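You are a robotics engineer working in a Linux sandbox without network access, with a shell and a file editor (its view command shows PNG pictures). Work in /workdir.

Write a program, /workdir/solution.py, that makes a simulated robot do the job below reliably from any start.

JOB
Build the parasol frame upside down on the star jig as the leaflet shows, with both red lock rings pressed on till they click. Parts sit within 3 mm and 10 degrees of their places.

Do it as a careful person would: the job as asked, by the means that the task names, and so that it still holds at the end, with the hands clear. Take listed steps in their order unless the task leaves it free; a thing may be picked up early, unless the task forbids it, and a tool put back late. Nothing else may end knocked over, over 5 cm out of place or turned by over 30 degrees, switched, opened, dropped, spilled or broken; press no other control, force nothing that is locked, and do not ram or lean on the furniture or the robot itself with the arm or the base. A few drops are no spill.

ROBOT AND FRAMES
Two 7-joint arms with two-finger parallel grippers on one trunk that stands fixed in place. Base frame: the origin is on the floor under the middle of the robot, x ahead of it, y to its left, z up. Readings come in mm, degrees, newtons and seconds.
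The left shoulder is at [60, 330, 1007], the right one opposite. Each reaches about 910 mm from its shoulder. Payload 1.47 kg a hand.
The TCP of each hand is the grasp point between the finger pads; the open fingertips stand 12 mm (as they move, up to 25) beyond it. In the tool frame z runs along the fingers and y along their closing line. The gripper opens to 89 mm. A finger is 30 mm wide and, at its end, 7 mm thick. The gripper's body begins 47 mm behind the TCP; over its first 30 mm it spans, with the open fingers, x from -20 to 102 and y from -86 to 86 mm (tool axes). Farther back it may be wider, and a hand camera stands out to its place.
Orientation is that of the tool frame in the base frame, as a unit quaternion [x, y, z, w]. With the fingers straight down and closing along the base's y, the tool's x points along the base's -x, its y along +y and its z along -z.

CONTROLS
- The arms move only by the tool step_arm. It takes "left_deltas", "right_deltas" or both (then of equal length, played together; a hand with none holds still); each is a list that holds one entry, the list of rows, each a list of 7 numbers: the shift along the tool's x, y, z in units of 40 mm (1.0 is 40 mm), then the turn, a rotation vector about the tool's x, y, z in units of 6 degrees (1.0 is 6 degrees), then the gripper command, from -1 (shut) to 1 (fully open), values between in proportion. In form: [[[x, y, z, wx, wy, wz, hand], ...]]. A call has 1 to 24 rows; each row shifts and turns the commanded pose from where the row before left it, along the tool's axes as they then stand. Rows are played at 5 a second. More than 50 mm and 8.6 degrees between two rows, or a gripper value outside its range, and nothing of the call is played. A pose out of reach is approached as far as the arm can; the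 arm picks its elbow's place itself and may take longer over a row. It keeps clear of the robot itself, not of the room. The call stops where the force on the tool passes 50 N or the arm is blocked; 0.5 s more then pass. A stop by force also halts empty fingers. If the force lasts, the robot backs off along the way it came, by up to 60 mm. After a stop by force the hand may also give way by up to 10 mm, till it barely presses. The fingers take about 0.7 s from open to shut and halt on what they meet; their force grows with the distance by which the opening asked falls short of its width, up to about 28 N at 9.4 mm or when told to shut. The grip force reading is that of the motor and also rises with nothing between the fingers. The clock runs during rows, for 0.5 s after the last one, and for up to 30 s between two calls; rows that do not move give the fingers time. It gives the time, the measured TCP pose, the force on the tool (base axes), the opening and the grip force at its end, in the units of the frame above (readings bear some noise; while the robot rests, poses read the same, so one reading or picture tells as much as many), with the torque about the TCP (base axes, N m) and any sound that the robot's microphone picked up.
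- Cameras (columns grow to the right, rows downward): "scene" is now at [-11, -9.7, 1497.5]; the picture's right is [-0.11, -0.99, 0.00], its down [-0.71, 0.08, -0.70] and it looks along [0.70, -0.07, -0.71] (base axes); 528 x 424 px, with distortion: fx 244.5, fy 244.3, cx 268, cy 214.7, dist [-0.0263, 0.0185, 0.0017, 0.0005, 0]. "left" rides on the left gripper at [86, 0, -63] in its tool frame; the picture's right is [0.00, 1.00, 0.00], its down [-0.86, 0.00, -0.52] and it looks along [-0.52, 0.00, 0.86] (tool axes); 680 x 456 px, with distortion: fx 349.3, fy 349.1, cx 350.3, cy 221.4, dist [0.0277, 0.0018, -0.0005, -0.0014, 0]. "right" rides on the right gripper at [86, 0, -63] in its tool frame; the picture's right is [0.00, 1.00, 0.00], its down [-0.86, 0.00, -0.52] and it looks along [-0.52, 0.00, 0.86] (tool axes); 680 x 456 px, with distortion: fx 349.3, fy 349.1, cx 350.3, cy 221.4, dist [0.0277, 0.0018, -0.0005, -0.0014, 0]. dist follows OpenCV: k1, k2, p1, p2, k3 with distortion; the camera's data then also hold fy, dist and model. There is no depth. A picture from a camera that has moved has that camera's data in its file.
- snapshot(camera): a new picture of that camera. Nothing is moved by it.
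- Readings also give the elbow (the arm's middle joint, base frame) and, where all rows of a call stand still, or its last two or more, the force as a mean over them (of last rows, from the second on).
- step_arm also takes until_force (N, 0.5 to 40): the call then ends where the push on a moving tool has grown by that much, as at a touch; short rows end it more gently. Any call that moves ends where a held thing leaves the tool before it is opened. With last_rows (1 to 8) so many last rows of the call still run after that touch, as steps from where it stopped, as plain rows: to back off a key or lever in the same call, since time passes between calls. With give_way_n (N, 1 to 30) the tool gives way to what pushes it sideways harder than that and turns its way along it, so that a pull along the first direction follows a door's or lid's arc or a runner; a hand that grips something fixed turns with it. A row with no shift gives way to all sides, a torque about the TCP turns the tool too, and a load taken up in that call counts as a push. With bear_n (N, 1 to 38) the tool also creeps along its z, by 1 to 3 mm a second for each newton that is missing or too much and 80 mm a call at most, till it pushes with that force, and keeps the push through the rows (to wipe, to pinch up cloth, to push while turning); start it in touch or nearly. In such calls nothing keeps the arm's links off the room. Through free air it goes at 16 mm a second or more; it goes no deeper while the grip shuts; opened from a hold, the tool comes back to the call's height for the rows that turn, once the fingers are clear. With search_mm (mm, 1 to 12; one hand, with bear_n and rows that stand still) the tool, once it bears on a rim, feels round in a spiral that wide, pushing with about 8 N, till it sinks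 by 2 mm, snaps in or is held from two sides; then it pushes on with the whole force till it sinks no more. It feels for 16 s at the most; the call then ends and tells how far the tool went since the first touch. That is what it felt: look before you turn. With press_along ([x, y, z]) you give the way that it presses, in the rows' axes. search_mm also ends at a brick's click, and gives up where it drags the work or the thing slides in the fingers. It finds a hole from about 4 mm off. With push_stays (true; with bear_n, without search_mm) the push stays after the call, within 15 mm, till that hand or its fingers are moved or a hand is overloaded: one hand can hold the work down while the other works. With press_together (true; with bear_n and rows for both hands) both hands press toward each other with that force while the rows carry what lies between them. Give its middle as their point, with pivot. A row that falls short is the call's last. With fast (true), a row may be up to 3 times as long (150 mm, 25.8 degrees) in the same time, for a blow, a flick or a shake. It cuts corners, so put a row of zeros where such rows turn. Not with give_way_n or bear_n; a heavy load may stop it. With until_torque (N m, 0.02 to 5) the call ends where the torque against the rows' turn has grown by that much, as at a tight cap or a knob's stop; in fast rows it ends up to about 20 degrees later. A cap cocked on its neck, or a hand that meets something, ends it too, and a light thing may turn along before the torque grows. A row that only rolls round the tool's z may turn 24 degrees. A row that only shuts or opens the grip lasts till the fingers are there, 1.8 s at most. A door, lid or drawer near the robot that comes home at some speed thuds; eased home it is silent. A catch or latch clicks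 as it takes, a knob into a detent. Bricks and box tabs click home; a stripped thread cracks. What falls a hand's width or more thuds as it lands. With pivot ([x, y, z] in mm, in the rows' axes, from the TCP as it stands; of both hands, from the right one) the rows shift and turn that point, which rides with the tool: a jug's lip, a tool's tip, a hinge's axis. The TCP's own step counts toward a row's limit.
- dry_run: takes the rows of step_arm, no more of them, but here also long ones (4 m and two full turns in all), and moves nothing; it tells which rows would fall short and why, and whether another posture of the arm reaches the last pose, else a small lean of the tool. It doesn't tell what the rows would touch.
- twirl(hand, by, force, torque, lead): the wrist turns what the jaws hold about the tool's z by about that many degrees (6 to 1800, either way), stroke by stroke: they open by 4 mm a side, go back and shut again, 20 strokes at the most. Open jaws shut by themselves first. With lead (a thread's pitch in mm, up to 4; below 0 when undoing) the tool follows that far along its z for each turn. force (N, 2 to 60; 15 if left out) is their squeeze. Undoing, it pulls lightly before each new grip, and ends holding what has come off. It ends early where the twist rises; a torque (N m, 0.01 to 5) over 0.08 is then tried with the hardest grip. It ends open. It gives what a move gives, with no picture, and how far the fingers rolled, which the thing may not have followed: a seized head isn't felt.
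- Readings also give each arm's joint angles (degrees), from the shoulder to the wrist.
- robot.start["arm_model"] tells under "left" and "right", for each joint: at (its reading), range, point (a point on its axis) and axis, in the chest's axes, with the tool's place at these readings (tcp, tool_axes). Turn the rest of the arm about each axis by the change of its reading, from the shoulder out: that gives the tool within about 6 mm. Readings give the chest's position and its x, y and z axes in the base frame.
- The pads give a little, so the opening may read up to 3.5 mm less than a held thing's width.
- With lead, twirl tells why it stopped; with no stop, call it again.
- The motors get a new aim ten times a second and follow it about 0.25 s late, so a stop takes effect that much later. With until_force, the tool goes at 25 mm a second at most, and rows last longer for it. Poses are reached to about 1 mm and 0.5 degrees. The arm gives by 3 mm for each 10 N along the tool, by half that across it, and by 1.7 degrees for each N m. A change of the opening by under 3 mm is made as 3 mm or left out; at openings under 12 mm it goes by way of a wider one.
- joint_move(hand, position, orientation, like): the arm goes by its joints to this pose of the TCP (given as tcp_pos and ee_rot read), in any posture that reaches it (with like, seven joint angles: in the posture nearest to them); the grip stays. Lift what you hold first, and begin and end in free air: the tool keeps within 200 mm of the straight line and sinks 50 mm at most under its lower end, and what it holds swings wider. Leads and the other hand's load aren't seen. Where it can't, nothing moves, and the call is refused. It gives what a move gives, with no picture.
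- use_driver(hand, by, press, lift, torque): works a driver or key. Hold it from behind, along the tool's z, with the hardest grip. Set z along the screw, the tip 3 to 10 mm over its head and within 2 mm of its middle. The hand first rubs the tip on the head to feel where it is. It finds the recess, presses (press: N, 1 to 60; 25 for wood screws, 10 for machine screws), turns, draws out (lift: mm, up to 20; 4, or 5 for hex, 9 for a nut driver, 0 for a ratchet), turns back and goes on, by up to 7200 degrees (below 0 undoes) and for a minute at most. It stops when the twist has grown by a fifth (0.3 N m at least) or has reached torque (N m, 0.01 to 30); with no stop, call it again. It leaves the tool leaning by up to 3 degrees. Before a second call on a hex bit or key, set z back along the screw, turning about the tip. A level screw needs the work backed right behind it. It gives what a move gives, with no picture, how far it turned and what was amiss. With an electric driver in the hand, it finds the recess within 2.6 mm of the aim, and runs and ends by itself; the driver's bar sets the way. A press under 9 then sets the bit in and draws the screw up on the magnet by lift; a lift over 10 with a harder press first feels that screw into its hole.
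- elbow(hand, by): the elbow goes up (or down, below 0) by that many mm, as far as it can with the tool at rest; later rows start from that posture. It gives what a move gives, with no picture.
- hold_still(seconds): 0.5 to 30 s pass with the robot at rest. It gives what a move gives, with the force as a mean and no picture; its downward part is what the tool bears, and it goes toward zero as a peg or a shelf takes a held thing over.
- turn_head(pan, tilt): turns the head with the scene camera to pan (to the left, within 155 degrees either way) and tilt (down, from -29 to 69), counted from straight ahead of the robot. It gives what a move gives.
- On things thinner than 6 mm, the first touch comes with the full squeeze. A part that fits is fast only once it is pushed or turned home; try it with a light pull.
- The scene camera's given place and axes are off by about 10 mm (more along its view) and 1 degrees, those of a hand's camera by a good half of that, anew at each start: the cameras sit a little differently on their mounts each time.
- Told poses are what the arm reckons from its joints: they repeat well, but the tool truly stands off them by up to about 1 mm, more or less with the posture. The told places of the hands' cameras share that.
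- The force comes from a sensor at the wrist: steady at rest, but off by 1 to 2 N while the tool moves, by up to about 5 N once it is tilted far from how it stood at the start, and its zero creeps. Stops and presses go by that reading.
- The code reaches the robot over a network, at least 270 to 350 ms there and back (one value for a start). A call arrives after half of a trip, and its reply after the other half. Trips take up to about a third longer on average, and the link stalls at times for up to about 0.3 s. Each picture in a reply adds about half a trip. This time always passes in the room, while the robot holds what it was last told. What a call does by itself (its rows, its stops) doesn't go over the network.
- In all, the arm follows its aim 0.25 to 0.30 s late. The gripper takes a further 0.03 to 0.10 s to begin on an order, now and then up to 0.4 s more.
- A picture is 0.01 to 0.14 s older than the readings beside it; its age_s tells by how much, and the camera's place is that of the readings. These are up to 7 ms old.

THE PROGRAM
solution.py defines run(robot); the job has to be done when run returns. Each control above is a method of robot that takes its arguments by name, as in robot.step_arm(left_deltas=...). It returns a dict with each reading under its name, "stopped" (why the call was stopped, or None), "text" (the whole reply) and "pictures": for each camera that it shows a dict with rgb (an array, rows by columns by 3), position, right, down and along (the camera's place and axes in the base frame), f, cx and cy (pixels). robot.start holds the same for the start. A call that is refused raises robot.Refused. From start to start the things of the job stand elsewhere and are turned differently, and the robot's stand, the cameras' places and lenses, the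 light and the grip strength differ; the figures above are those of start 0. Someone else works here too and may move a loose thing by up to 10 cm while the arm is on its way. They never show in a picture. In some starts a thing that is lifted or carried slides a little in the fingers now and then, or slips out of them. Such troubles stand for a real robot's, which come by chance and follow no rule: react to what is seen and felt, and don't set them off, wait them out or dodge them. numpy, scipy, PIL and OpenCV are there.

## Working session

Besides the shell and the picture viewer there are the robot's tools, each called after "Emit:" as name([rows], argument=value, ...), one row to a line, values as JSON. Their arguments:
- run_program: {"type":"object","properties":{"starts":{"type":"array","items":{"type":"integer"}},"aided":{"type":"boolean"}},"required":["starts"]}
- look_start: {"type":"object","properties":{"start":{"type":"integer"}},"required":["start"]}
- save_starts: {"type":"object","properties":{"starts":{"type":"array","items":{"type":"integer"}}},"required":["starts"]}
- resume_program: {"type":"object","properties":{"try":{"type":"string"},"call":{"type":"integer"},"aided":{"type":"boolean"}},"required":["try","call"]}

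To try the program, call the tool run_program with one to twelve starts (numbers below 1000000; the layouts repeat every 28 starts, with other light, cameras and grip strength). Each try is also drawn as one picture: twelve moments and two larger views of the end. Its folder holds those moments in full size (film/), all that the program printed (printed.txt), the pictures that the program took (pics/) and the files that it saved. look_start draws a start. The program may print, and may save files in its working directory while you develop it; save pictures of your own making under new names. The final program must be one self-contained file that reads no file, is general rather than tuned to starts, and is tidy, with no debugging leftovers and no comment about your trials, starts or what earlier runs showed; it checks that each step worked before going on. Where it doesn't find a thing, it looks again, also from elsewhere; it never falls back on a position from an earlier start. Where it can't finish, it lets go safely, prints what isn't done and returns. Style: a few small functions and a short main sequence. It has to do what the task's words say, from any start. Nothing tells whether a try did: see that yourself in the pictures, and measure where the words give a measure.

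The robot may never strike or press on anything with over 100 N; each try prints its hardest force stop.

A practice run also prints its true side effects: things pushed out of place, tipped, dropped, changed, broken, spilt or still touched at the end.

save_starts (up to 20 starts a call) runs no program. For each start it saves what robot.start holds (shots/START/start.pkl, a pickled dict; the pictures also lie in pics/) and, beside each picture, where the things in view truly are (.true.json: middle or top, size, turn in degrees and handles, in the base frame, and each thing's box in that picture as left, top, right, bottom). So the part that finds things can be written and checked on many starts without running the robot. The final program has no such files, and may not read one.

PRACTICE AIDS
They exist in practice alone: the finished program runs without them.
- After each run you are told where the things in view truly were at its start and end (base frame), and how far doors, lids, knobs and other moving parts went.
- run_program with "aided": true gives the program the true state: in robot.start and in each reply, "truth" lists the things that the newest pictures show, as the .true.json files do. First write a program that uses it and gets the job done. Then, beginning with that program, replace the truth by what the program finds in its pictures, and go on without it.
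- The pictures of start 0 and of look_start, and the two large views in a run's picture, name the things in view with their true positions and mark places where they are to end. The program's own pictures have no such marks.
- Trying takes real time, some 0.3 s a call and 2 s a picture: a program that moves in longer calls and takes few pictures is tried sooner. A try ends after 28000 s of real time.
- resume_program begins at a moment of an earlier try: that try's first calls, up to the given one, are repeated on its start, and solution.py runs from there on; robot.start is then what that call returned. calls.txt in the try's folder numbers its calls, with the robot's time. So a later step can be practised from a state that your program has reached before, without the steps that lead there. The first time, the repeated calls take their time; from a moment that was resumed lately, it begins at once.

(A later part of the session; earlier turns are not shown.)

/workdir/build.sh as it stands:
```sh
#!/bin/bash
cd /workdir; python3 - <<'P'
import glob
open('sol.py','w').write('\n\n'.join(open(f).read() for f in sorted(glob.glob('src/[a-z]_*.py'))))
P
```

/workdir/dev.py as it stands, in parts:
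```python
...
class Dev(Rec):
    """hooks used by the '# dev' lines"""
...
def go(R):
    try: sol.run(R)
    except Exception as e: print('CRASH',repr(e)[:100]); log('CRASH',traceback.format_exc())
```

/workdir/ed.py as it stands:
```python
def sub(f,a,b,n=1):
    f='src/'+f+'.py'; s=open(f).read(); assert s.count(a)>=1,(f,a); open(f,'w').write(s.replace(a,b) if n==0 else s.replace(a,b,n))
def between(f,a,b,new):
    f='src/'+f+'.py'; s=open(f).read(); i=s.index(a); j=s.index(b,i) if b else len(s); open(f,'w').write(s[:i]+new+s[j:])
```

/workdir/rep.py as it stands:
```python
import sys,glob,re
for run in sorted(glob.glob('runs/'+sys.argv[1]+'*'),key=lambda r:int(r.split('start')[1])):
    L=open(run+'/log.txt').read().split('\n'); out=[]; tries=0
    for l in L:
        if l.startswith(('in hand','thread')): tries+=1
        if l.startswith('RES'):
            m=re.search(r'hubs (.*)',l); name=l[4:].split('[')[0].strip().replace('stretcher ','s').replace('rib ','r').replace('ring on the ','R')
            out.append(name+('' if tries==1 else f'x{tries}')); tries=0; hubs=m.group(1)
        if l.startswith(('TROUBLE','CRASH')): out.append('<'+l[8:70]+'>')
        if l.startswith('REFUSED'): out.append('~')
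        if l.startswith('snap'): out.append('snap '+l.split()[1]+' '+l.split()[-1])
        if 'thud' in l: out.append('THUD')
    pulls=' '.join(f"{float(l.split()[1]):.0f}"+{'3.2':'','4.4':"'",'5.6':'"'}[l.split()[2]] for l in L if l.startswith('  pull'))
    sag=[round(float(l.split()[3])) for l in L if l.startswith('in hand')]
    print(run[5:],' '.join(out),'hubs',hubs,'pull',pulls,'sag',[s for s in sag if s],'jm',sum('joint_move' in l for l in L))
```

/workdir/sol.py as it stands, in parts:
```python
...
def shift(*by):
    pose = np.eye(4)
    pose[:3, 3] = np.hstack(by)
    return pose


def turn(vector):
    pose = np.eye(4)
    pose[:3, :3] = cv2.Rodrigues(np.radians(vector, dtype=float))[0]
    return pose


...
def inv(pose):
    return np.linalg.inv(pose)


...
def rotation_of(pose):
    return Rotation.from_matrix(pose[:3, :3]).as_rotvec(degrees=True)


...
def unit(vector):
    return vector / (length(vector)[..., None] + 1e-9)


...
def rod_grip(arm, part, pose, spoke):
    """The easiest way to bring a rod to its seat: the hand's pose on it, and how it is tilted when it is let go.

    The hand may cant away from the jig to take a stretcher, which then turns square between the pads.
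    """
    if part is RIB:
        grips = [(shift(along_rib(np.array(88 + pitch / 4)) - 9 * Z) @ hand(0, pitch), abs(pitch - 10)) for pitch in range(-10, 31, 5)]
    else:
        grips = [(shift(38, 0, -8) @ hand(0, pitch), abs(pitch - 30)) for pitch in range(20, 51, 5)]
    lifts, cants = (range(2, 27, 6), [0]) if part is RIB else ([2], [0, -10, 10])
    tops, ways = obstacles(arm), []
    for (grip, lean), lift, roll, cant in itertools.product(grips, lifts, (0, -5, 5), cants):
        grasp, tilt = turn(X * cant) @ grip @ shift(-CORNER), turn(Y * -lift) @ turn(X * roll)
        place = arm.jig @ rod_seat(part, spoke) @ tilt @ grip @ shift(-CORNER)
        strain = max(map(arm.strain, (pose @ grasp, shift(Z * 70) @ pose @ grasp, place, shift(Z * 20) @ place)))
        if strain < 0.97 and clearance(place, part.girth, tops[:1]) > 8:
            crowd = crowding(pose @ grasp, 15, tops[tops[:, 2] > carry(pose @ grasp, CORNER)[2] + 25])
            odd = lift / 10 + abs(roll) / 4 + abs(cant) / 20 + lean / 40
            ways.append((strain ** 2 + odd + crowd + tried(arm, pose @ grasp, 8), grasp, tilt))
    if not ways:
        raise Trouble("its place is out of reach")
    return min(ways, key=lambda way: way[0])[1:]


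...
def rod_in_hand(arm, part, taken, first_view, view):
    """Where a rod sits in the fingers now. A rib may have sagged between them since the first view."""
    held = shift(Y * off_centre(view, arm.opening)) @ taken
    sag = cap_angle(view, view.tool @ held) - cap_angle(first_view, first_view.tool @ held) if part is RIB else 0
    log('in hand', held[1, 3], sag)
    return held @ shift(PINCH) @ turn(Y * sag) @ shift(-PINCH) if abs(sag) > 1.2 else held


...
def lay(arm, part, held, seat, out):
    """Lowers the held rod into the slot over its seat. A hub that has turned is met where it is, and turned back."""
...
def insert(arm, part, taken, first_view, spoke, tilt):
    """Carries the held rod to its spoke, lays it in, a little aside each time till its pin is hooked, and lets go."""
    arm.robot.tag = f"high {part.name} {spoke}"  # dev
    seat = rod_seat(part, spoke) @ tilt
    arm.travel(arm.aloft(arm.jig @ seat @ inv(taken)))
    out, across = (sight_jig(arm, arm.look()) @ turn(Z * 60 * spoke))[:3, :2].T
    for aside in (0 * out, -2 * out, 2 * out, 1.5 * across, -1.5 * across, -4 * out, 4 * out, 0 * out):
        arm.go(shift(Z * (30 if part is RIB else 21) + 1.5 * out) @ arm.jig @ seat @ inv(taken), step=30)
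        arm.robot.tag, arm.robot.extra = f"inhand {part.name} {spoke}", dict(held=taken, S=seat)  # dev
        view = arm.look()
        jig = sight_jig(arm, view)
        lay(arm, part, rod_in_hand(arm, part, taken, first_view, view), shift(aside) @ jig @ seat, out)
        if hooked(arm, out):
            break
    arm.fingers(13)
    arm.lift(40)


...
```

View /workdir/pics/a.png

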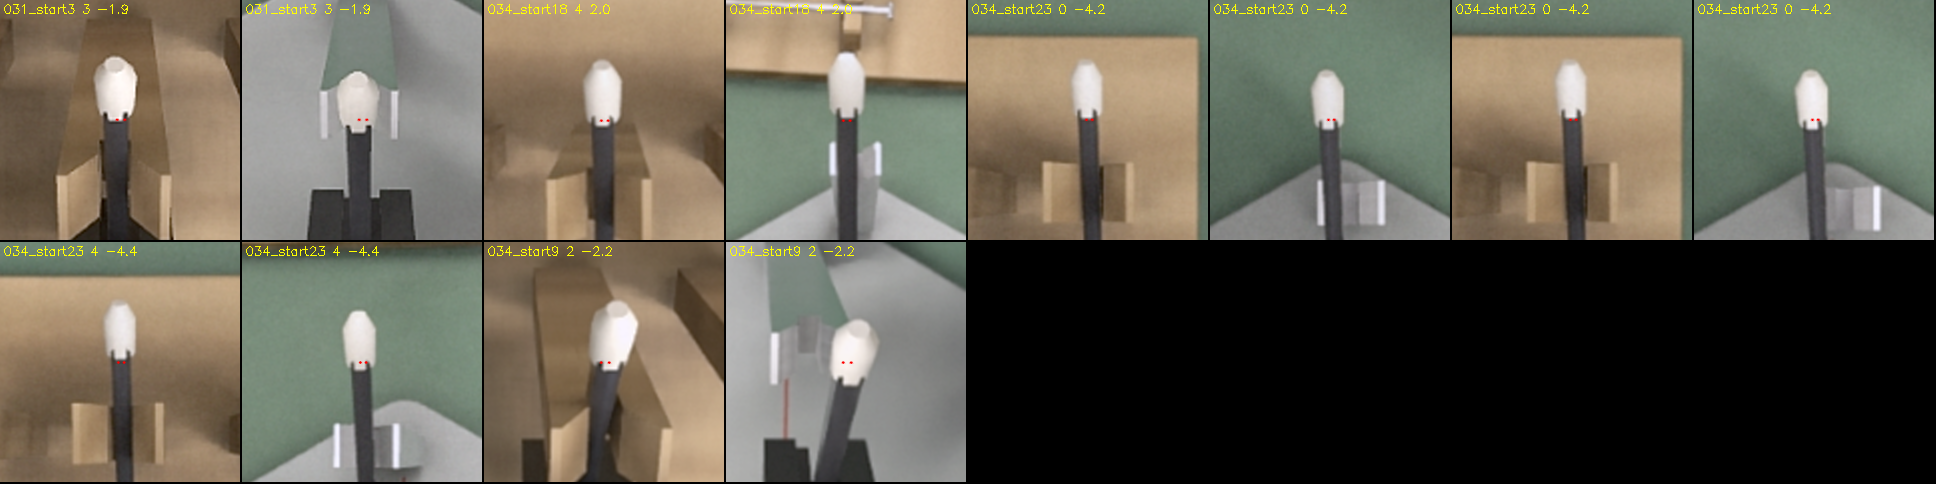

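```bash
cd /workdir && sed -n 66,104p runs/034_start23/log.txt | cut -c1-190; sed -n 200,226p runs/034_start23/log.txt | cut -c1-190;  sed -n 283,302p runs/034_start23/log.txt | cut -c1-190
```

```text
#55 step_arm left n=2  t=130.8 [743.1, 196.8, 800.3] F [0.0, 0.0, 0.2] w 2.4 gf 24.7 j [42, 48, -33, 97, 39, 15, -6]  
#56 look v015 left shut rib 0
#57 step_arm left n=7  t=133.6 [743.1, 196.4, 860.9] F [-0.1, 0.2, 0.1] w 2.4 gf 24.5 j [46, 42, -38, 97, 34, 22, -3]  
#58 step_arm left n=12  t=136.9 [799.4, 41.4, 924.6] F [-0.1, 0.3, 0.3] w 2.4 gf 24.4 j [45, 68, -52, 42, 26, 58, 51]  
#59 look v016 left high rib 0
#60 step_arm left n=6  t=139.6 [805.1, 40.7, 840.1] F [-0.1, -0.1, 0.4] w 2.4 gf 24.6 j [45, 74, -50, 45, 26, 50, 54]  
#61 look v017 left inhand rib 0
in hand -0.2149782031950167 -4.21493160047665
#62 step_arm left n=5  t=142.3 [805.8, 40.6, 822.6] F [-0.1, 0.0, 0.1] w 2.4 gf 25.0 j [40, 77, -46, 36, 27, 55, 53]  
#63 step_arm left n=4  t=144.0 [804.8, 39.9, 820.4] F [-0.1, -0.1, 0.6] w 2.4 gf 24.6 j [41, 77, -46, 37, 27, 54, 53]  
#64 step_arm left n=3  t=145.5 [803.7, 40.0, 820.6] F [-0.1, 0.0, 0.5] w 2.4 gf 24.5 j [41, 77, -47, 38, 27, 54, 53]  
#65 step_arm left n=3  t=147.0 [804.8, 40.3, 820.8] F [0.4, -1.0, 0.9] w 2.4 gf 24.5 j [41, 77, -46, 38, 27, 54, 53]  
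  pin  [ 0.62 -0.05  8.23] [ 0.4 -1.   0.9] 0
#66 step_arm left n=11 {'until_force': 4} t=149.2 [804.3, 38.5, 817.2] F [0.9, -2.4, 1.0] w 2.4 gf 24.3 j [41, 77, -46, 38, 27, 53, 53] stopped in row 7 (left hand): the force on the tool ch
  down [-0.72 -0.8   4.61] [ 0.9 -2.4  1. ]
#67 step_arm left n=6  t=151.3 [806.4, 39.7, 818.0] F [-0.4, -4.0, 2.2] w 2.4 gf 24.3 j [41, 77, -46, 38, 27, 53, 53]  
#68 step_arm left n=5  t=153.3 [807.1, 40.0, 818.5] F [-0.4, -3.8, 2.3] w 2.4 gf 23.9 j [40, 78, -46, 37, 27, 53, 53]  
#69 step_arm left n=4  t=155.0 [809.2, 40.3, 818.7] F [-0.5, -4.2, 2.5] w 2.4 gf 24.6 j [40, 78, -46, 35, 27, 54, 53]  
  pull 2.106451920002449 5.6
#70 step_arm left n=5  t=156.8 [804.8, 39.5, 818.8] F [1.3, -2.9, 2.4] w 2.4 gf 24.9 j [41, 77, -46, 39, 27, 53, 53]  
#71 step_arm left n=4  t=158.5 [805.3, 42.8, 840.8] F [0.1, 0.2, 0.3] w 2.4 gf 24.7 j [45, 74, -49, 44, 25, 51, 54]  
#72 look v018 left inhand rib 0
in hand -0.21285883282422446 -4.20339364773359
#73 step_arm left n=5  t=161.2 [804.1, 41.5, 823.1] F [-0.1, 0.0, 0.4] w 2.4 gf 24.4 j [41, 76, -46, 39, 26, 53, 54]  
#74 step_arm left n=4  t=162.9 [802.8, 40.2, 820.0] F [0.4, 0.6, 0.1] w 2.4 gf 24.3 j [42, 76, -46, 40, 26, 52, 54]  
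#75 step_arm left n=3  t=164.4 [802.2, 41.4, 820.1] F [2.3, 1.0, 0.8] w 2.4 gf 24.6 j [42, 76, -46, 40, 26, 52, 53]  
#76 step_arm left n=3  t=165.9 [802.9, 39.8, 820.2] F [1.7, 1.9, 0.6] w 2.4 gf 24.7 j [41, 76, -46, 39, 26, 53, 53]  
  pin  [0.42 0.59 7.84] [1.7 1.9 0.6] 0
#77 step_arm left n=11 {'until_force': 4} t=167.8 [803.2, 39.0, 818.8] F [2.7, 1.0, 0.3] w 2.4 gf 24.8 j [42, 76, -46, 40, 26, 52, 53] stopped in row 5 (left hand): the force on the tool cha
  down [ 0.61 -0.42  5.73] [2.7 1.  0.3]
#78 step_arm left n=6  t=170.0 [805.0, 39.2, 818.7] F [0.3, -1.5, 0.8] w 2.4 gf 24.6 j [40, 77, -46, 37, 26, 54, 54]  
  pull 3.3243333209592705 3.2
#79 step_arm left n=4  t=171.8 [803.3, 39.3, 819.1] F [2.3, -0.6, 1.4] w 2.4 gf 23.9 j [42, 76, -46, 39, 26, 53, 54]  
#80 step_arm left n=2  t=173.3 [802.0, 38.3, 818.2] F [-0.1, 0.1, 0.2] w 12.8 gf 0.0 j [41, 77, -46, 38, 26, 54, 54]  
#81 step_arm left n=6  t=175.4 [802.1, 38.7, 859.0] F [-0.4, -0.2, 0.4] w 12.8 gf 0.0 j [40, 74, -46, 36, 25, 58, 53]  
#82 step_arm left n=16  t=179.5 [715.6, 24.0, 925.0] F [-0.2, 0.3, 0.0] w 88.8 gf 0.0 j [47, 36, -27, 89, 30, 28, -18]  
#83 step_arm left n=4  t=181.3 [716.6, 24.4, 894.6] F [-0.2, -0.1, 0.2] w 88.8 gf 0.0 j [46, 39, -25, 90, 31, 25, -20]  
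#84 look v019 left after rib 0
on_spoke [-1.82  0.09 -1.33] [1.] [1]
#155 step_arm left n=7 {'until_force': 3} t=323.2 [743.0, 275.5, 792.5] F [0.1, -0.3, 0.5] w 14.4 gf 0.0 j [24, 62, -37, 61, 35, 68, -6]  
#156 step_arm left n=2  t=324.7 [743.1, 275.4, 792.6] F [0.0, -0.4, 0.4] w 2.4 gf 24.5 j [24, 62, -37, 61, 35, 68, -6]  
#157 look v037 left shut rib 3
#158 step_arm left n=7  t=327.6 [743.0, 275.0, 852.9] F [0.3, 0.0, 0.3] w 2.4 gf 24.9 j [24, 57, -38, 57, 32, 75, -5]  
#159 step_arm left n=24  t=333.4 [635.2, -15.3, 925.1] F [-0.1, 0.1, 0.2] w 2.4 gf 24.8 j [39, 47, -16, 57, 14, 79, -100]  
#160 step_arm left n=6  t=335.5 [615.0, -72.5, 925.2] F [0.2, 0.1, 0.4] w 2.4 gf 23.9 j [40, 52, -11, 46, 10, 83, -118]  
#161 look v038 left high rib 3
#162 step_arm left n=7  t=338.4 [613.8, -72.6, 833.7] F [-0.3, 0.1, 0.4] w 2.4 gf 24.5 j [42, 54, -12, 59, 12, 69, -120]  
#163 look v039 left inhand rib 3
in hand -0.31524974882694323 -0.1599230909642858
#164 step_arm left n=5  t=341.0 [614.2, -73.2, 814.7] F [-0.3, -0.3, 0.7] w 2.4 gf 24.6 j [42, 55, -12, 60, 12, 67, -120]  
#165 step_arm left n=4  t=342.7 [615.5, -72.3, 812.1] F [0.0, 0.1, 0.4] w 2.4 gf 24.6 j [42, 55, -12, 60, 12, 67, -120]  
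  pin  [-0.02  0.12  7.78] [0.  0.1 0.4] 0
#166 step_arm left n=11 {'until_force': 4} t=345.9 [615.6, -72.3, 801.9] F [1.2, 0.5, 1.4] w 2.4 gf 24.4 j [42, 56, -12, 61, 12, 65, -120] stopped in row 11 (left hand): the force on the too
  down [-0.38  0.3  -1.62] [1.2 0.5 1.4]
#167 step_arm left n=6  t=348.1 [613.1, -73.5, 803.4] F [2.2, 1.3, 2.8] w 2.4 gf 24.1 j [42, 56, -12, 61, 12, 65, -120]  
#168 step_arm left n=4  t=349.9 [612.9, -73.7, 803.5] F [3.0, 1.7, 3.2] w 2.4 gf 24.8 j [42, 56, -12, 61, 12, 65, -120]  
#169 step_arm left n=5  t=351.8 [611.8, -74.1, 804.1] F [3.3, 1.5, 3.4] w 2.4 gf 24.5 j [42, 55, -12, 61, 12, 65, -120]  
  pull 2.3203572142178124 5.6
#170 step_arm left n=5  t=353.6 [612.7, -74.6, 803.9] F [-2.2, 0.7, 4.5] w 2.4 gf 24.8 j [42, 56, -12, 60, 12, 66, -120]  
#171 step_arm left n=2  t=355.6 [612.7, -74.7, 804.0] F [0.0, 0.4, 0.4] w 12.8 gf 0.0 j [42, 56, -11, 60, 12, 66, -120]  
#172 step_arm left n=6  t=357.6 [615.0, -73.1, 841.8] F [0.1, 0.1, 0.3] w 12.8 gf 0.0 j [42, 54, -11, 58, 11, 70, -119]  
#173 step_arm left n=24  t=363.3 [638.5, -17.5, 924.3] F [0.3, -0.3, 0.4] w 88.8 gf 0.0 j [61, 29, -33, 103, 33, 24, -22]  
#174 step_arm left n=1  t=364.5 [639.7, -17.4, 925.1] F [0.1, -0.2, 0.4] w 88.8 gf 0.0 j [61, 29, -33, 103, 33, 24, -22]  
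#175 step_arm left n=4  t=366.2 [639.0, -18.4, 894.0] F [0.3, 0.1, 0.6] w 88.8 gf 0.0 j [59, 31, -30, 104, 36, 20, -24]  
#176 look v040 left after rib 3
on_spoke [5.18 0.49 3.74] [0.64] [1]
#219 look v051 left high rib 4
#220 step_arm left n=6  t=455.4 [710.3, -122.8, 841.6] F [0.0, 0.2, 0.1] w 2.4 gf 24.7 j [31, 66, -4, 43, 36, 55, -79]  
#221 look v052 left inhand rib 4
in hand -0.22363539023808698 -4.429929753800285
#222 step_arm left n=5  t=458.0 [709.9, -124.0, 823.5] F [0.0, 0.1, 0.4] w 2.4 gf 24.7 j [32, 71, -6, 36, 33, 58, -75]  
#223 step_arm left n=4  t=459.8 [710.5, -122.5, 820.4] F [0.6, 0.6, 1.0] w 2.4 gf 24.6 j [32, 71, -6, 37, 33, 57, -75]  
#224 step_arm left n=3  t=461.2 [710.5, -122.4, 820.3] F [1.1, 0.9, 1.1] w 2.4 gf 24.4 j [32, 71, -6, 37, 33, 57, -75]  
#225 step_arm left n=3  t=462.7 [710.1, -122.3, 820.6] F [2.0, 1.6, 1.5] w 2.4 gf 24.8 j [32, 70, -6, 38, 33, 57, -75]  
  pin  [-0.23 -0.12  8.13] [2.  1.6 1.5] 0
#226 step_arm left n=11 {'until_force': 4} t=465.4 [711.6, -122.4, 817.9] F [2.1, 0.8, 1.9] w 2.4 gf 24.4 j [32, 72, -6, 36, 32, 57, -75] stopped in row 9 (left hand): the force on the tool 
  down [-0.15  1.38  5.43] [2.1 0.8 1.9]
#227 step_arm left n=6  t=467.6 [711.5, -123.9, 818.9] F [3.9, 2.7, 2.5] w 2.4 gf 24.6 j [32, 72, -6, 36, 32, 57, -75]  
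#228 step_arm left n=5  t=469.4 [711.9, -125.4, 819.0] F [3.8, 2.9, 2.4] w 2.4 gf 24.7 j [32, 72, -6, 35, 32, 57, -74]  
#229 step_arm left n=4  t=471.2 [711.8, -126.0, 819.3] F [4.6, 3.4, 2.5] w 2.4 gf 24.2 j [32, 72, -6, 35, 32, 57, -74]  
  pull 2.6040669507611716 5.6
#230 step_arm left n=5  t=473.1 [710.4, -122.6, 819.4] F [3.7, 0.7, 2.8] w 2.4 gf 24.5 j [32, 70, -6, 38, 33, 56, -75]  
#231 step_arm left n=2  t=474.9 [710.4, -122.5, 819.3] F [0.0, 0.1, 0.6] w 12.8 gf 0.0 j [32, 70, -6, 38, 33, 56, -75]  
#232 step_arm left n=6  t=477.0 [709.3, -122.5, 856.6] F [0.1, 0.3, 0.3] w 12.8 gf 0.1 j [31, 68, -6, 37, 32, 60, -74]  
#233 step_arm left n=17  t=481.4 [677.6, -40.6, 924.5] F [0.1, -0.4, 0.3] w 88.8 gf 0.0 j [54, 36, -28, 90, 31, 29, -20]  
#234 step_arm left n=4  t=483.1 [677.9, -40.9, 892.8] F [-0.2, 0.0, 0.4] w 88.8 gf 0.1 j [53, 38, -26, 91, 33, 25, -21]  
```

```bash
cd /workdir && python3 - <<'E'
from ed import *
sub('e_rods',"turn(Y * -lift) @ turn(X * roll)","turn(Y * -lift) @ turn(unit(part.end) * roll)")
sub('e_rods',"""        lay(arm, part, rod_in_hand(arm, part, taken, first_view, view), shift(aside) @ jig @ seat, out)
""","""        held = rod_in_hand(arm, part, taken, first_view, view)
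        steeper = turn(Y * min(rotation_of(inv(taken) @ held)[1], 0))       # spares the hand a turn
        lay(arm, part, held, shift(aside) @ jig @ seat @ steeper, out)
""")
E
./build.sh; cat > solution.py <<'E'
import sys; sys.path.insert(0,'/workdir')
from dev import *
def run(robot):
    go(Dev(robot))
E
cp solution.py wrapper.py
```

```text
(no output)
```

Emit:
run_program(starts=[30,35,45,53,51,44], aided=true)

```text
start 30: the program ran to its end; ended at 1317 s after 654 calls; force stops 0; side effects: none; picture: runs/040_start30/film.png
truly, at the start (base frame, mm): star jig middle [665.0, 35.0, 797.0], turned -90.0 degrees; wide notch middle [541.0, 420.0, 752.0], turned 38.0 degrees; wide runner middle [489.0, -316.0, 758.0], turned 72.0 degrees; curved rib middle [671.0, 380.0, 785.0], turned -2.0 degrees; silver stretcher middle [726.0, -193.0, 761.0], turned 9.0 degrees; curved rib middle [670.0, 354.0, 785.0], turned -2.0 degrees; silver stretcher middle [729.0, -219.0, 761.0], turned 9.0 degrees; curved rib middle [670.0, 328.0, 785.0], turned -2.0 degrees; curved rib middle [669.0, 302.0, 785.0], turned -2.0 degrees; curved rib middle [668.0, 276.0, 785.0], turned -2.0 degrees; curved rib middle [667.0, 250.0, 785.0], turned -2.0 degrees; silver stretcher middle [745.0, -322.0, 761.0], turned 9.0 degrees; red lock ring middle [528.0, 307.0, 753.0], turned 149.0 degrees; red lock ring middle [527.0, -164.0, 744.0], turned 164.0 degrees
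truly, at the end (base frame, mm): star jig middle [665.0, 35.0, 797.0], turned -90.0 degrees; wide notch middle [665.0, 35.0, 770.0], turned -30.0 degrees; wide runner middle [665.0, 35.0, 826.0], turned -149.0 degrees; curved rib middle [739.0, -8.0, 792.0], turned -30.0 degrees; silver stretcher middle [707.0, 59.0, 800.0], turned 30.0 degrees; curved rib middle [665.0, -50.0, 792.0], turned -90.0 degrees; silver stretcher middle [665.0, 83.0, 800.0], turned 90.0 degrees; curved rib middle [591.0, -8.0, 792.0], turned -150.0 degrees; silver stretcher middle [623.0, 59.0, 800.0], turned 150.0 degrees; curved rib middle [591.0, 77.0, 792.0], turned 150.0 degrees; silver stretcher middle [623.0, 11.0, 800.0], turned -150.0 degrees; curved rib middle [666.0, 120.0, 792.0], turned 90.0 degrees; silver stretcher middle [665.0, -14.0, 800.0], turned -90.0 degrees; curved rib middle [739.0, 77.0, 792.0], turned 30.0 degrees; silver stretcher middle [707.0, 11.0, 800.0], turned -31.0 degrees; red lock ring middle [665.0, 35.0, 775.0], turned 130.0 degrees
runner: it does not go down the post
runner: it does not go down the post

start 35: the program ran to its end; ended at 1772 s after 833 calls; force stops 0; side effects: none; picture: runs/040_start35/film.png
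truly, at the start (base frame, mm): star jig middle [615.0, -65.0, 797.0], turned -90.0 degrees; wide notch middle [451.0, 327.0, 750.0], turned -169.0 degrees; wide runner middle [534.0, -463.0, 758.0], turned 72.0 degrees; curved rib middle [622.0, 269.0, 785.0], turned -3.0 degrees; silver stretcher middle [633.0, -272.0, 761.0], turned 2.0 degrees; curved rib middle [621.0, 243.0, 785.0], turned -3.0 degrees; silver stretcher middle [634.0, -298.0, 761.0], turned 2.0 degrees; curved rib middle [619.0, 217.0, 785.0], turned -3.0 degrees; silver stretcher middle [635.0, -324.0, 761.0], turned 2.0 degrees; curved rib middle [618.0, 191.0, 785.0], turned -3.0 degrees; silver stretcher middle [636.0, -350.0, 761.0], turned 2.0 degrees; curved rib middle [616.0, 165.0, 785.0], turned -3.0 degrees; silver stretcher middle [637.0, -376.0, 761.0], turned 2.0 degrees; curved rib middle [615.0, 139.0, 785.0], turned -3.0 degrees; silver stretcher middle [638.0, -402.0, 761.0], turned 2.0 degrees; red lock ring middle [626.0, 252.0, 753.0], turned -141.0 degrees
truly, at the end (base frame, mm): star jig middle [615.0, -64.0, 797.0], turned -90.0 degrees; wide notch middle [615.0, -64.0, 770.0], turned 89.0 degrees; wide runner middle [615.0, -64.0, 826.0], turned 110.0 degrees; curved rib middle [688.0, -107.0, 792.0], turned -30.0 degrees; silver stretcher middle [648.0, -64.0, 782.0], turned 8.0 degrees; curved rib middle [614.0, -149.0, 792.0], turned -90.0 degrees; silver stretcher middle [630.0, -35.0, 782.0], turned 70.0 degrees; curved rib middle [541.0, -106.0, 792.0], turned -150.0 degrees; silver stretcher middle [597.0, -37.0, 782.0], turned 129.0 degrees; curved rib middle [541.0, -22.0, 793.0], turned 150.0 degrees; silver stretcher middle [596.0, -79.0, 783.0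], turned -117.0 degrees; curved rib middle [615.0, 21.0, 792.0], turned 90.0 degrees; silver stretcher middle [617.0, -87.0, 783.0], turned -58.0 degrees; curved rib middle [689.0, -22.0, 792.0], turned 30.0 degrees; silver stretcher middle [633.0, -93.0, 782.0], turned -50.0 degrees; red lock ring middle [615.0, -64.0, 775.0], turned -139.0 degrees
ring: it does not go down the post
ring: it does not go down the post
ring: it does not go down the post
ring: it does not go down the post
ring: it does not go down the post
ring: it does not go down the post
ring: it does not go down the post
Stopped at ring: no attempt worked. Not done: ring on the runner, locking the runner

start 45: the program ran to its end; ended at 1063 s after 525 calls; force stops 0; side effects: none; picture: runs/040_start45/film.png
truly, at the start (base frame, mm): star jig middle [665.0, -15.0, 797.0], turned -90.0 degrees; wide notch middle [533.0, 326.0, 759.0], turned -142.0 degrees; wide runner middle [519.0, -416.0, 758.0], turned -54.0 degrees; curved rib middle [680.0, 320.0, 785.0], turned -1.0 degrees; silver stretcher middle [628.0, -227.0, 761.0], turned 5.0 degrees; curved rib middle [680.0, 294.0, 785.0], turned -1.0 degrees; silver stretcher middle [630.0, -253.0, 761.0], turned 5.0 degrees; curved rib middle [679.0, 268.0, 785.0], turned -1.0 degrees; silver stretcher middle [633.0, -279.0, 761.0], turned 5.0 degrees; curved rib middle [679.0, 242.0, 785.0], turned -1.0 degrees; silver stretcher middle [635.0, -305.0, 761.0], turned 5.0 degrees; curved rib middle [678.0, 216.0, 785.0], turned -1.0 degrees; silver stretcher middle [637.0, -330.0, 761.0], turned 5.0 degrees; curved rib middle [677.0, 190.0, 785.0], turned -1.0 degrees; silver stretcher middle [640.0, -356.0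, 761.0], turned 5.0 degrees; red lock ring middle [539.0, 200.0, 753.0], turned 101.0 degrees
truly, at the end (base frame, mm): star jig middle [665.0, -15.0, 797.0], turned -90.0 degrees; wide notch middle [665.0, -15.0, 770.0], turned 151.0 degrees; wide runner middle [665.0, -15.0, 826.0], turned 30.0 degrees; curved rib middle [739.0, -58.0, 793.0], turned -30.0 degrees; silver stretcher middle [707.0, 9.0, 800.0], turned 30.0 degrees; curved rib middle [665.0, -100.0, 793.0], turned -90.0 degrees; silver stretcher middle [665.0, 34.0, 800.0], turned 90.0 degrees; curved rib middle [591.0, -58.0, 792.0], turned -150.0 degrees; silver stretcher middle [623.0, 10.0, 800.0], turned 150.0 degrees; curved rib middle [591.0, 28.0, 792.0], turned 150.0 degrees; silver stretcher middle [623.0, -39.0, 800.0], turned -150.0 degrees; curved rib middle [665.0, 70.0, 792.0], turned 90.0 degrees; silver stretcher middle [665.0, -63.0, 800.0], turned -90.0 degrees; curved rib middle [739.0, 28.0, 792.0], turned 30.0 degrees; red lock ring middle [665.0, -15.0, 775.0], turned 62.0 degrees; red lock ring middle [665.0, -15.0, 823.0], turned 22.0 degrees

start 53: the program ran to its end; ended at 811 s after 356 calls; force stops 0; side effects: none; picture: runs/040_start53/film.png
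truly, at the start (base frame, mm): star jig middle [615.0, -15.0, 797.0], turned -90.0 degrees; wide notch middle [450.0, 236.0, 750.0], turned 180.0 degrees; wide runner middle [539.0, -412.0, 758.0], turned 107.0 degrees; curved rib middle [625.0, 340.0, 785.0], turned 0.0 degrees; silver stretcher middle [654.0, -220.0, 761.0], turned -3.0 degrees; curved rib middle [625.0, 314.0, 785.0], turned 0.0 degrees; silver stretcher middle [653.0, -246.0, 761.0], turned -3.0 degrees; curved rib middle [625.0, 288.0, 785.0], turned 0.0 degrees; silver stretcher middle [651.0, -272.0, 761.0], turned -3.0 degrees; curved rib middle [625.0, 262.0, 785.0], turned 0.0 degrees; silver stretcher middle [650.0, -298.0, 761.0], turned -3.0 degrees; curved rib middle [625.0, 236.0, 785.0], turned 0.0 degrees; silver stretcher middle [649.0, -324.0, 761.0], turned -3.0 degrees; curved rib middle [625.0, 210.0, 785.0], turned 0.0 degrees; silver stretcher middle [648.0, -350.0, 761.0], turned -3.0 degrees; red lock ring middle [458.0, 373.0, 744.0], turned 43.0 degrees
truly, at the end (base frame, mm): star jig middle [617.0, -16.0, 797.0], turned -90.0 degrees; wide notch middle [457.0, 232.0, 753.0], turned 180.0 degrees; wide runner middle [539.0, -412.0, 758.0], turned 107.0 degrees; curved rib middle [625.0, 340.0, 785.0], turned 0.0 degrees; silver stretcher middle [654.0, -220.0, 761.0], turned -3.0 degrees; curved rib middle [625.0, 314.0, 785.0], turned 0.0 degrees; silver stretcher middle [653.0, -246.0, 761.0], turned -3.0 degrees; curved rib middle [625.0, 288.0, 785.0], turned 0.0 degrees; silver stretcher middle [651.0, -272.0, 761.0], turned -3.0 degrees; curved rib middle [625.0, 262.0, 785.0], turned 0.0 degrees; silver stretcher middle [650.0, -298.0, 761.0], turned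 -3.0 degrees; curved rib middle [625.0, 236.0, 785.0], turned 0.0 degrees; silver stretcher middle [649.0, -324.0, 761.0], turned -3.0 degrees; curved rib middle [625.0, 210.0, 785.0], turned 0.0 degrees; silver stretcher middle [648.0, -350.0, 761.0], turned -3.0 degrees; red lock ring middle [458.0, 373.0, 744.0], turned 43.0 degrees
notch: it does not go down the post
notch: it does not go down the post
notch: it does not go down the post
notch: it does not go down the post
notch: it does not go down the post
notch: it does not go down the post
notch: it does not go down the post
notch: it does not go down the post
Stopped at notch: no attempt worked. Not done: notch, rib 1, rib 2, rib 3, rib 4, rib 5, rib 6, ring on the notch, locking the notch, finding the jig with the right arm, runner, stretcher 1, stretcher 2, stretcher 3, stretcher 4, stretcher 5, stretcher 6, ring on the runner, locking the runner

start 51: the program ran to its end; ended at 1012 s after 505 calls; force stops 0; side effects: none; picture: runs/040_start51/film.png
truly, at the start (base frame, mm): star jig middle [715.0, -15.0, 797.0], turned -90.0 degrees; wide notch middle [554.0, 275.0, 756.0], turned -125.0 degrees; wide runner middle [535.0, -377.0, 758.0], turned 10.0 degrees; curved rib middle [714.0, 326.0, 785.0], turned 4.0 degrees; silver stretcher middle [714.0, -240.0, 761.0], turned 0.0 degrees; curved rib middle [716.0, 300.0, 785.0], turned 4.0 degrees; silver stretcher middle [714.0, -266.0, 761.0], turned 0.0 degrees; curved rib middle [717.0, 274.0, 785.0], turned 4.0 degrees; silver stretcher middle [714.0, -292.0, 761.0], turned 0.0 degrees; curved rib middle [719.0, 248.0, 785.0], turned 4.0 degrees; silver stretcher middle [714.0, -318.0, 761.0], turned 0.0 degrees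; curved rib middle [721.0, 222.0, 785.0], turned 4.0 degrees; silver stretcher middle [714.0, -344.0, 761.0], turned 0.0 degrees; curved rib middle [723.0, 196.0, 785.0], turned 4.0 degrees; silver stretcher middle [714.0, -370.0, 761.0], turned 0.0 degrees; red lock ring middle [713.0, 319.0, 753.0], turned 107.0 degrees
truly, at the end (base frame, mm): star jig middle [715.0, -15.0, 797.0], turned -90.0 degrees; wide notch middle [715.0, -15.0, 770.0], turned -33.0 degrees; wide runner middle [715.0, -15.0, 826.0], turned 91.0 degrees; curved rib middle [789.0, -58.0, 793.0], turned -30.0 degrees; silver stretcher middle [757.0, 10.0, 800.0], turned 30.0 degrees; curved rib middle [715.0, -100.0, 793.0], turned -90.0 degrees; silver stretcher middle [715.0, 34.0, 800.0], turned 90.0 degrees; curved rib middle [641.0, -58.0, 792.0], turned -150.0 degrees; silver stretcher middle [673.0, 10.0, 800.0], turned 150.0 degrees; curved rib middle [641.0, 28.0, 792.0], turned 150.0 degrees; silver stretcher middle [673.0, -39.0, 800.0], turned -150.0 degrees; curved rib middle [715.0, 70.0, 792.0], turned 90.0 degrees; curved rib middle [789.0, 28.0, 792.0], turned 31.0 degrees; red lock ring middle [715.0, -15.0, 775.0], turned 142.0 degrees; red lock ring middle [715.0, -15.0, 823.0], turned -7.0 degrees

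start 44: the program ran to its end; ended at 1194 s after 557 calls; force stops 0; side effects: none; picture: runs/040_start44/film.png
truly, at the start (base frame, mm): star jig middle [615.0, -115.0, 797.0], turned -90.0 degrees; wide notch middle [484.0, 228.0, 759.0], turned -49.0 degrees; wide runner middle [458.0, -493.0, 762.0], turned -152.0 degrees; curved rib middle [618.0, 230.0, 785.0], turned 5.0 degrees; silver stretcher middle [606.0, -351.0, 761.0], turned 3.0 degrees; curved rib middle [620.0, 204.0, 785.0], turned 5.0 degrees; silver stretcher middle [608.0, -377.0, 761.0], turned 3.0 degrees; curved rib middle [622.0, 179.0, 785.0], turned 5.0 degrees; silver stretcher middle [609.0, -403.0, 761.0], turned 3.0 degrees; curved rib middle [624.0, 153.0, 785.0], turned 5.0 degrees; silver stretcher middle [611.0, -429.0, 761.0], turned 3.0 degrees; curved rib middle [626.0, 127.0, 785.0], turned 5.0 degrees; silver stretcher middle [612.0, -455.0, 761.0], turned 3.0 degrees; curved rib middle [629.0, 101.0, 785.0], turned 5.0 degrees; silver stretcher middle [614.0, -481.0, 761.0], turned 3.0 degrees; red lock ring middle [461.0, 113.0, 749.0], turned -66.0 degrees
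truly, at the end (base frame, mm): star jig middle [615.0, -115.0, 797.0], turned -90.0 degrees; wide notch middle [615.0, -115.0, 770.0], turned -151.0 degrees; wide runner middle [615.0, -115.0, 826.0], turned 88.0 degrees; curved rib middle [689.0, -158.0, 793.0], turned -30.0 degrees; silver stretcher middle [657.0, -90.0, 800.0], turned 31.0 degrees; curved rib middle [614.0, -200.0, 792.0], turned -90.0 degrees; silver stretcher middle [615.0, -66.0, 800.0], turned 90.0 degrees; curved rib middle [541.0, -157.0, 792.0], turned -150.0 degrees; silver stretcher middle [573.0, -91.0, 800.0], turned 151.0 degrees; curved rib middle [541.0, -72.0, 792.0], turned 150.0 degrees; silver stretcher middle [573.0, -139.0, 800.0], turned -150.0 degrees; curved rib middle [615.0, -30.0, 792.0], turned 90.0 degrees; silver stretcher middle [614.0, -164.0, 800.0], turned -90.0 degrees; curved rib middle [688.0, -72.0, 792.0], turned 30.0 degrees; silver stretcher middle [657.0, -139.0, 800.0], turned -30.0 degrees; red lock ring middle [615.0, -115.0, 775.0], turned 68.0 degrees
ring: the fingers are empty
```

```bash
cd /workdir; python3 rep.py 040 | cut -c1-420; for s in 53; do grep -v "look v" runs/040_start$s/log.txt | sed -n '/^pre/,$p' | cut -c1-175 | head -64; done
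```

```text
040_start30 notch r1 r2x2 r3 r4 r5 r6 Rnotchx3 snap True 17.4] <runner it does not go down the post> <runner it does not go down the post> runnerx18 s1 s2 s3 s4 s5x2 s6 Rrunnerx6 snap True 18.6] hubs [0, 0] pull 4' 1" 3' 4 4 3 5 7 2 4' 6 -0" 4 3 sag [-4] jm 7
040_start35 notch r1 r2 r3 r4 r5 r6 Rnotchx3 snap True 16.3] runner s1 s2 s3 s4 s5 s6 <ring it does not go down the post> ~ <ring it does not go down the post> <ring it does not go down the post> <ring it does not go down the post> ~ <ring it does not go down the post> <ring it does not go down the post> <ring it does not go down the post> hubs [0, 2] pull 3 4' 4 4 3' 4 6 4 3 5 3 6 sag [] jm 10
040_start44 notch r1 r2 r3 r4 r5 r6 Rnotch snap True 16.5] runner s1 s2 s3 s4 s5 s6 <ring the fingers are empty> Rrunner snap True 19.9] hubs [-1, -4] pull 3' 4 7 3 4 3 5 3 5 6 4 3 sag [-2, -3] jm 11
040_start45 ~ notchx3 r1 r2 r3 r4 r5 r6 Rnotchx3 snap True ] runner s1 s2 s3 s4 s5 s6 Rrunnerx3 snap True 19.3] hubs [1, 0] pull 4 4' 8 4' 3 3 7 5 3 7 4 3 sag [-3] jm 4
040_start51 notch r1 r2 r3 r4 r5 r6 Rnotch snap True 17.9] runner s1 s2 s3 s4 s5 s6 Rrunner snap True 18.1] hubs [-3, 0] pull 2 2 7 3 3 2 10 3 5 7 5 4 sag [-3, -3, -4] jm 1
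040_start53 <notch it does not go down the post> <notch it does not go down the post> <notch it does not go down the post> ~ <notch it does not go down the post> <notch it does not go down the post> <notch it does not go down the post> <notch it does not go down the post> <notch it does not go down the post> hubs [-3, 0] pull  sag [] jm 1
pre [1.36 0.93 0.   0.   0.   0.52] 0.11268186
#28 step_arm left n=4  t=67.0 [446.7, 230.1, 799.1] F [-0.4, -0.1, -0.2] w 28.9 gf 0.0 j [6, 14, 28, 140, -67, 58, 147]  
#29 step_arm left n=7 {'until_force': 3} t=69.3 [447.0, 229.7, 779.6] F [0.1, -0.6, -0.3] w 28.9 gf 0.1 j [7, 17, 27, 139, -70, 58, 150]  
#30 step_arm left n=2  t=71.0 [447.0, 229.7, 779.8] F [0.2, -0.6, -0.1] w 16.7 gf 28.0 j [7, 17, 27, 139, -70, 58, 150]  
#31 step_arm left n=7  t=73.2 [447.2, 230.3, 839.4] F [0.1, -0.4, -0.3] w 16.7 gf 28.1 j [6, 6, 29, 140, -60, 58, 139]  
in_hand [-1.68 -4.9  -0.22 -0.19  0.11 -0.28] 0.07057048
#33 step_arm left n=23  t=79.6 [612.5, -12.6, 925.8] F [-0.2, -0.6, 0.6] w 16.7 gf 28.3 j [9, 22, 16, 114, -69, 0, 61]  
#34 step_arm left n=4  t=81.2 [612.1, -12.3, 905.7] F [-0.5, -0.8, 0.6] w 16.7 gf 27.8 j [16, 24, 9, 112, -79, -3, 72]  
in_hand [ 0.93 -0.54 -0.39  0.4  -0.23  0.11] 0.07281433
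#36 step_arm left n=4  t=83.8 [612.7, -13.3, 900.7] F [-0.2, -0.4, 0.8] w 16.7 gf 28.8 j [17, 25, 8, 111, -81, -2, 74]  
#37 step_arm left n=24 {'until_force': 6} t=85.9 [612.3, -12.7, 890.7] F [-3.4, 1.5, 2.3] w 16.7 gf 27.9 j [19, 26, 4, 109, -88, -4, 82] stopped in row 6 (left hand): the forc
thread [0. 0. 0.] 93.78836697722292 [-3.4  1.5  2.3]
#38 step_arm left n=4  t=87.6 [615.4, -13.6, 894.8] F [-0.6, -0.1, 0.7] w 16.7 gf 27.9 j [18, 26, 7, 110, -81, -2, 74]  
#39 step_arm left n=24 {'until_force': 6} t=89.2 [615.8, -13.7, 893.6] F [-0.5, -0.2, 1.3] w 16.7 gf 27.8 j [18, 26, 6, 110, -82, -2, 75] stopped in row 4 (left hand): the for
thread [1.6 0.  0. ] 96.69876743669255 [-0.5 -0.2  1.3]
#40 step_arm left n=4  t=90.8 [610.8, -12.3, 897.1] F [-0.6, -0.4, 0.6] w 16.7 gf 27.9 j [18, 25, 6, 111, -82, -2, 75]  
#41 step_arm left n=24 {'until_force': 6} t=95.7 [611.2, -11.4, 847.1] F [-0.9, -0.6, 0.7] w 16.7 gf 28.0 j [14, 32, 11, 104, -115, 0, 106] stopped in row 20 (left hand): the 
thread [-1.29  0.94  0.  ] 50.18843338961101 [-0.9 -0.6  0.7]
#42 step_arm left n=4  t=97.4 [611.4, -12.4, 848.6] F [-4.3, 2.4, -0.8] w 16.7 gf 27.5 j [16, 32, 10, 104, -111, 0, 103]  
#43 step_arm left n=19 {'until_force': 6} t=99.0 [611.5, -12.4, 847.1] F [-3.1, 1.8, 1.8] w 16.7 gf 27.6 j [16, 32, 10, 104, -112, 0, 104] stopped in row 4 (left hand): the fo
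thread [ 0.49 -1.52  0.  ] 50.25323348113932 [-3.1  1.8  1.8]
#44 step_arm left n=4  t=100.6 [611.5, -12.3, 847.4] F [-6.6, 3.1, -1.0] w 16.7 gf 28.2 j [15, 32, 11, 104, -113, 0, 105]  
#45 step_arm left n=19 {'until_force': 6} t=102.2 [611.4, -12.2, 847.3] F [-1.5, 0.0, 0.8] w 16.7 gf 28.4 j [14, 32, 12, 104, -115, 0, 106] stopped in row 3 (left hand): the f
thread [0.49 1.52 0.  ] 50.44869749371356 [-1.5  0.   0.8]
#46 step_arm left n=4  t=103.9 [610.8, -12.7, 850.7] F [-2.4, 1.7, 0.3] w 16.7 gf 28.0 j [15, 32, 10, 104, -112, 0, 104]  
#47 step_arm left n=19 {'until_force': 6} t=105.6 [611.1, -12.3, 847.0] F [-1.3, 1.2, 1.1] w 16.7 gf 27.4 j [14, 32, 12, 104, -114, 1, 105] stopped in row 4 (left hand): the f
thread [-1.29 -0.94  0.  ] 50.10154326120517 [-1.3  1.2  1.1]
TROUBLE notch it does not go down the post
#48 step_arm left n=23  t=111.1 [447.4, 227.9, 925.0] F [0.8, -0.4, -0.3] w 16.7 gf 28.3 j [12, -7, 24, 139, -49, 63, 125]  
#49 step_arm left n=6  t=113.2 [447.0, 228.6, 809.6] F [0.4, -0.4, -0.4] w 16.7 gf 28.0 j [12, 11, 23, 140, -64, 57, 145]  
#50 step_arm left n=10 {'until_force': 3} t=116.1 [447.8, 228.4, 780.3] F [0.4, -0.6, 0.0] w 16.7 gf 28.3 j [13, 16, 22, 139, -68, 57, 150]  
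#51 step_arm left n=2  t=117.8 [447.6, 228.7, 780.3] F [0.0, -0.4, -0.4] w 27.0 gf 0.0 j [13, 16, 22, 139, -68, 57, 150]  
#52 step_arm left n=11  t=120.9 [447.4, 228.3, 925.0] F [0.4, 0.0, -0.1] w 27.0 gf 0.1 j [12, -7, 24, 139, -49, 63, 124]  
#53 step_arm left n=20  t=126.4 [580.9, 7.0, 977.3] F [0.2, -0.2, 0.4] w 88.9 gf 0.0 j [10, 10, 23, 117, -9, 24, 6]  
#55 step_arm left n=7  t=129.4 [546.2, 27.3, 923.9] F [-0.6, -0.4, 1.0] w 88.9 gf 0.0 j [62, 12, -36, 140, -24, -22, 24]  
#56 step_arm left n=5  t=131.3 [546.7, 27.5, 866.1] F [-0.9, -0.4, 1.2] w 88.9 gf 0.1 j [59, 23, -34, 140, -22, -32, 25]  
on_post [-0.    0.13 13.92 -0.   -0.    0.48] 3.5988498
#58 step_arm left n=14  t=137.3 [544.1, 307.2, 1028.0] F [-0.1, -0.6, 0.5] w 88.9 gf 0.0 j [-53, -30, 51, 136, 41, 38, -29]  
#60 step_arm left n=12  t=141.2 [442.3, 223.2, 924.5] F [0.1, -0.3, 0.2] w 88.9 gf 0.1 j [-36, -29, 50, 146, 31, 46, -61]  
#61 step_arm left n=5  t=143.1 [442.5, 223.2, 870.2] F [-0.2, 0.1, -0.6] w 88.9 gf 0.1 j [-40, -21, 58, 150, 31, 34, -60]  
#63 step_arm left n=11  t=146.7 [423.4, 263.7, 924.4] F [-0.4, -0.2, 0.2] w 88.9 gf 0.1 j [-25, -34, 28, 159, 58, 42, -83]  
#64 step_arm left n=5  t=148.5 [423.4, 264.1, 854.7] F [-0.1, 0.4, 0.2] w 88.9 gf 0.1 j [-22, -20, 31, 161, 73, 28, -98]  
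examine [449.99 233.25 741.32   3.05  -0.21   0.28] 3.0555809471483166 0.08628844
#66 step_arm left n=20  t=156.8 [453.2, 239.0, 925.4] F [0.2, 1.2, 0.4] w 47.1 gf 0.1 j [-26, 10, 20, 118, 33, 83, -138]  
#67 step_arm left n=6  t=158.9 [452.6, 238.4, 829.2] F [-0.1, 1.4, 0.0] w 47.1 gf 0.1 j [-24, 20, 20, 122, 32, 70, -143]  
pre [ 0.06  1.1   0.    0.    0.   -0.74] 0.12697542
#69 step_arm left n=4  t=161.2 [453.5, 239.4, 799.2] F [0.3, 1.2, 0.5] w 29.3 gf 0.1 j [-24, 24, 19, 122, 31, 66, -145]  
#70 step_arm left n=7 {'until_force': 3} t=163.5 [453.4, 239.4, 779.3] F [0.1, 1.1, 0.2] w 29.3 gf 0.1 j [-23, 27, 19, 122, 31, 63, -146]  
#71 step_arm left n=2  t=165.2 [453.3, 239.5, 779.8] F [0.5, 1.6, 1.7] w 16.7 gf 27.6 j [-23, 27, 19, 122, 31, 63, -146]  
#72 step_arm left n=7  t=167.5 [453.1, 239.8, 839.4] F [0.4, 1.3, 0.2] w 16.7 gf 28.5 j [-25, 19, 20, 122, 32, 71, -143]  
in_hand [ 1.55  5.04  0.44  0.24 -0.13  1.01] 0.15294276
#74 step_arm left n=23  t=173.8 [613.6, -14.0, 925.5] F [-0.5, -0.1, 0.2] w 16.7 gf 27.9 j [39, 20, -4, 121, 18, -7, -14]  
#75 step_arm left n=4  t=175.5 [613.3, -13.2, 904.7] F [-0.3, -0.9, 0.9] w 16.7 gf 28.0 j [36, 23, -1, 122, 18, -10, -14]  
in_hand [-0.89  0.55 -0.41 -0.15  0.09  0.15] 0.07305278
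#77 step_arm left n=4  t=178.0 [613.4, -14.2, 899.9] F [-0.2, -0.9, 0.7] w 16.7 gf 28.0 j [38, 23, -3, 121, 18, -9, -14]  
#78 step_arm left n=24 {'until_force': 6} t=180.0 [613.0, -13.9, 891.5] F [-0.8, -0.3, 1.0] w 16.7 gf 28.0 j [37, 24, -2, 121, 18, -10, -14] stopped in row 5 (left hand): the 
thread [0. 0. 0.] 95.26661000413102 [-0.8 -0.3  1. ]
#79 step_arm left n=4  t=181.7 [615.9, -13.8, 895.3] F [-0.1, -0.5, 0.8] w 16.7 gf 27.4 j [37, 24, -2, 121, 18, -10, -14]  
#80 step_arm left n=24 {'until_force': 6} t=183.4 [616.1, -14.3, 893.6] F [-0.4, -0.9, 1.5] w 16.7 gf 27.9 j [37, 24, -2, 121, 18, -10, -14] stopped in row 4 (left hand): the 
thread [1.6 0.  0. ] 97.3710787532204 [-0.4 -0.9  1.5]
#81 step_arm left n=4  t=185.0 [611.4, -12.7, 897.9] F [0.0, -0.3, 1.0] w 16.7 gf 28.3 j [37, 23, -2, 122, 18, -10, -14]  
#82 step_arm left n=24 {'until_force': 6} t=189.8 [612.5, -11.8, 847.5] F [-1.1, -0.1, 1.4] w 16.7 gf 27.2 j [32, 30, 3, 121, 16, -17, -13] stopped in row 20 (left hand): the 
thread [-1.29  0.94  0.  ] 51.26257421032163 [-1.1 -0.1  1.4]
#83 step_arm left n=4  t=191.4 [611.8, -13.3, 849.2] F [-4.7, 3.1, -0.1] w 16.7 gf 28.2 j [33, 30, 2, 121, 16, -16, -13]  
```

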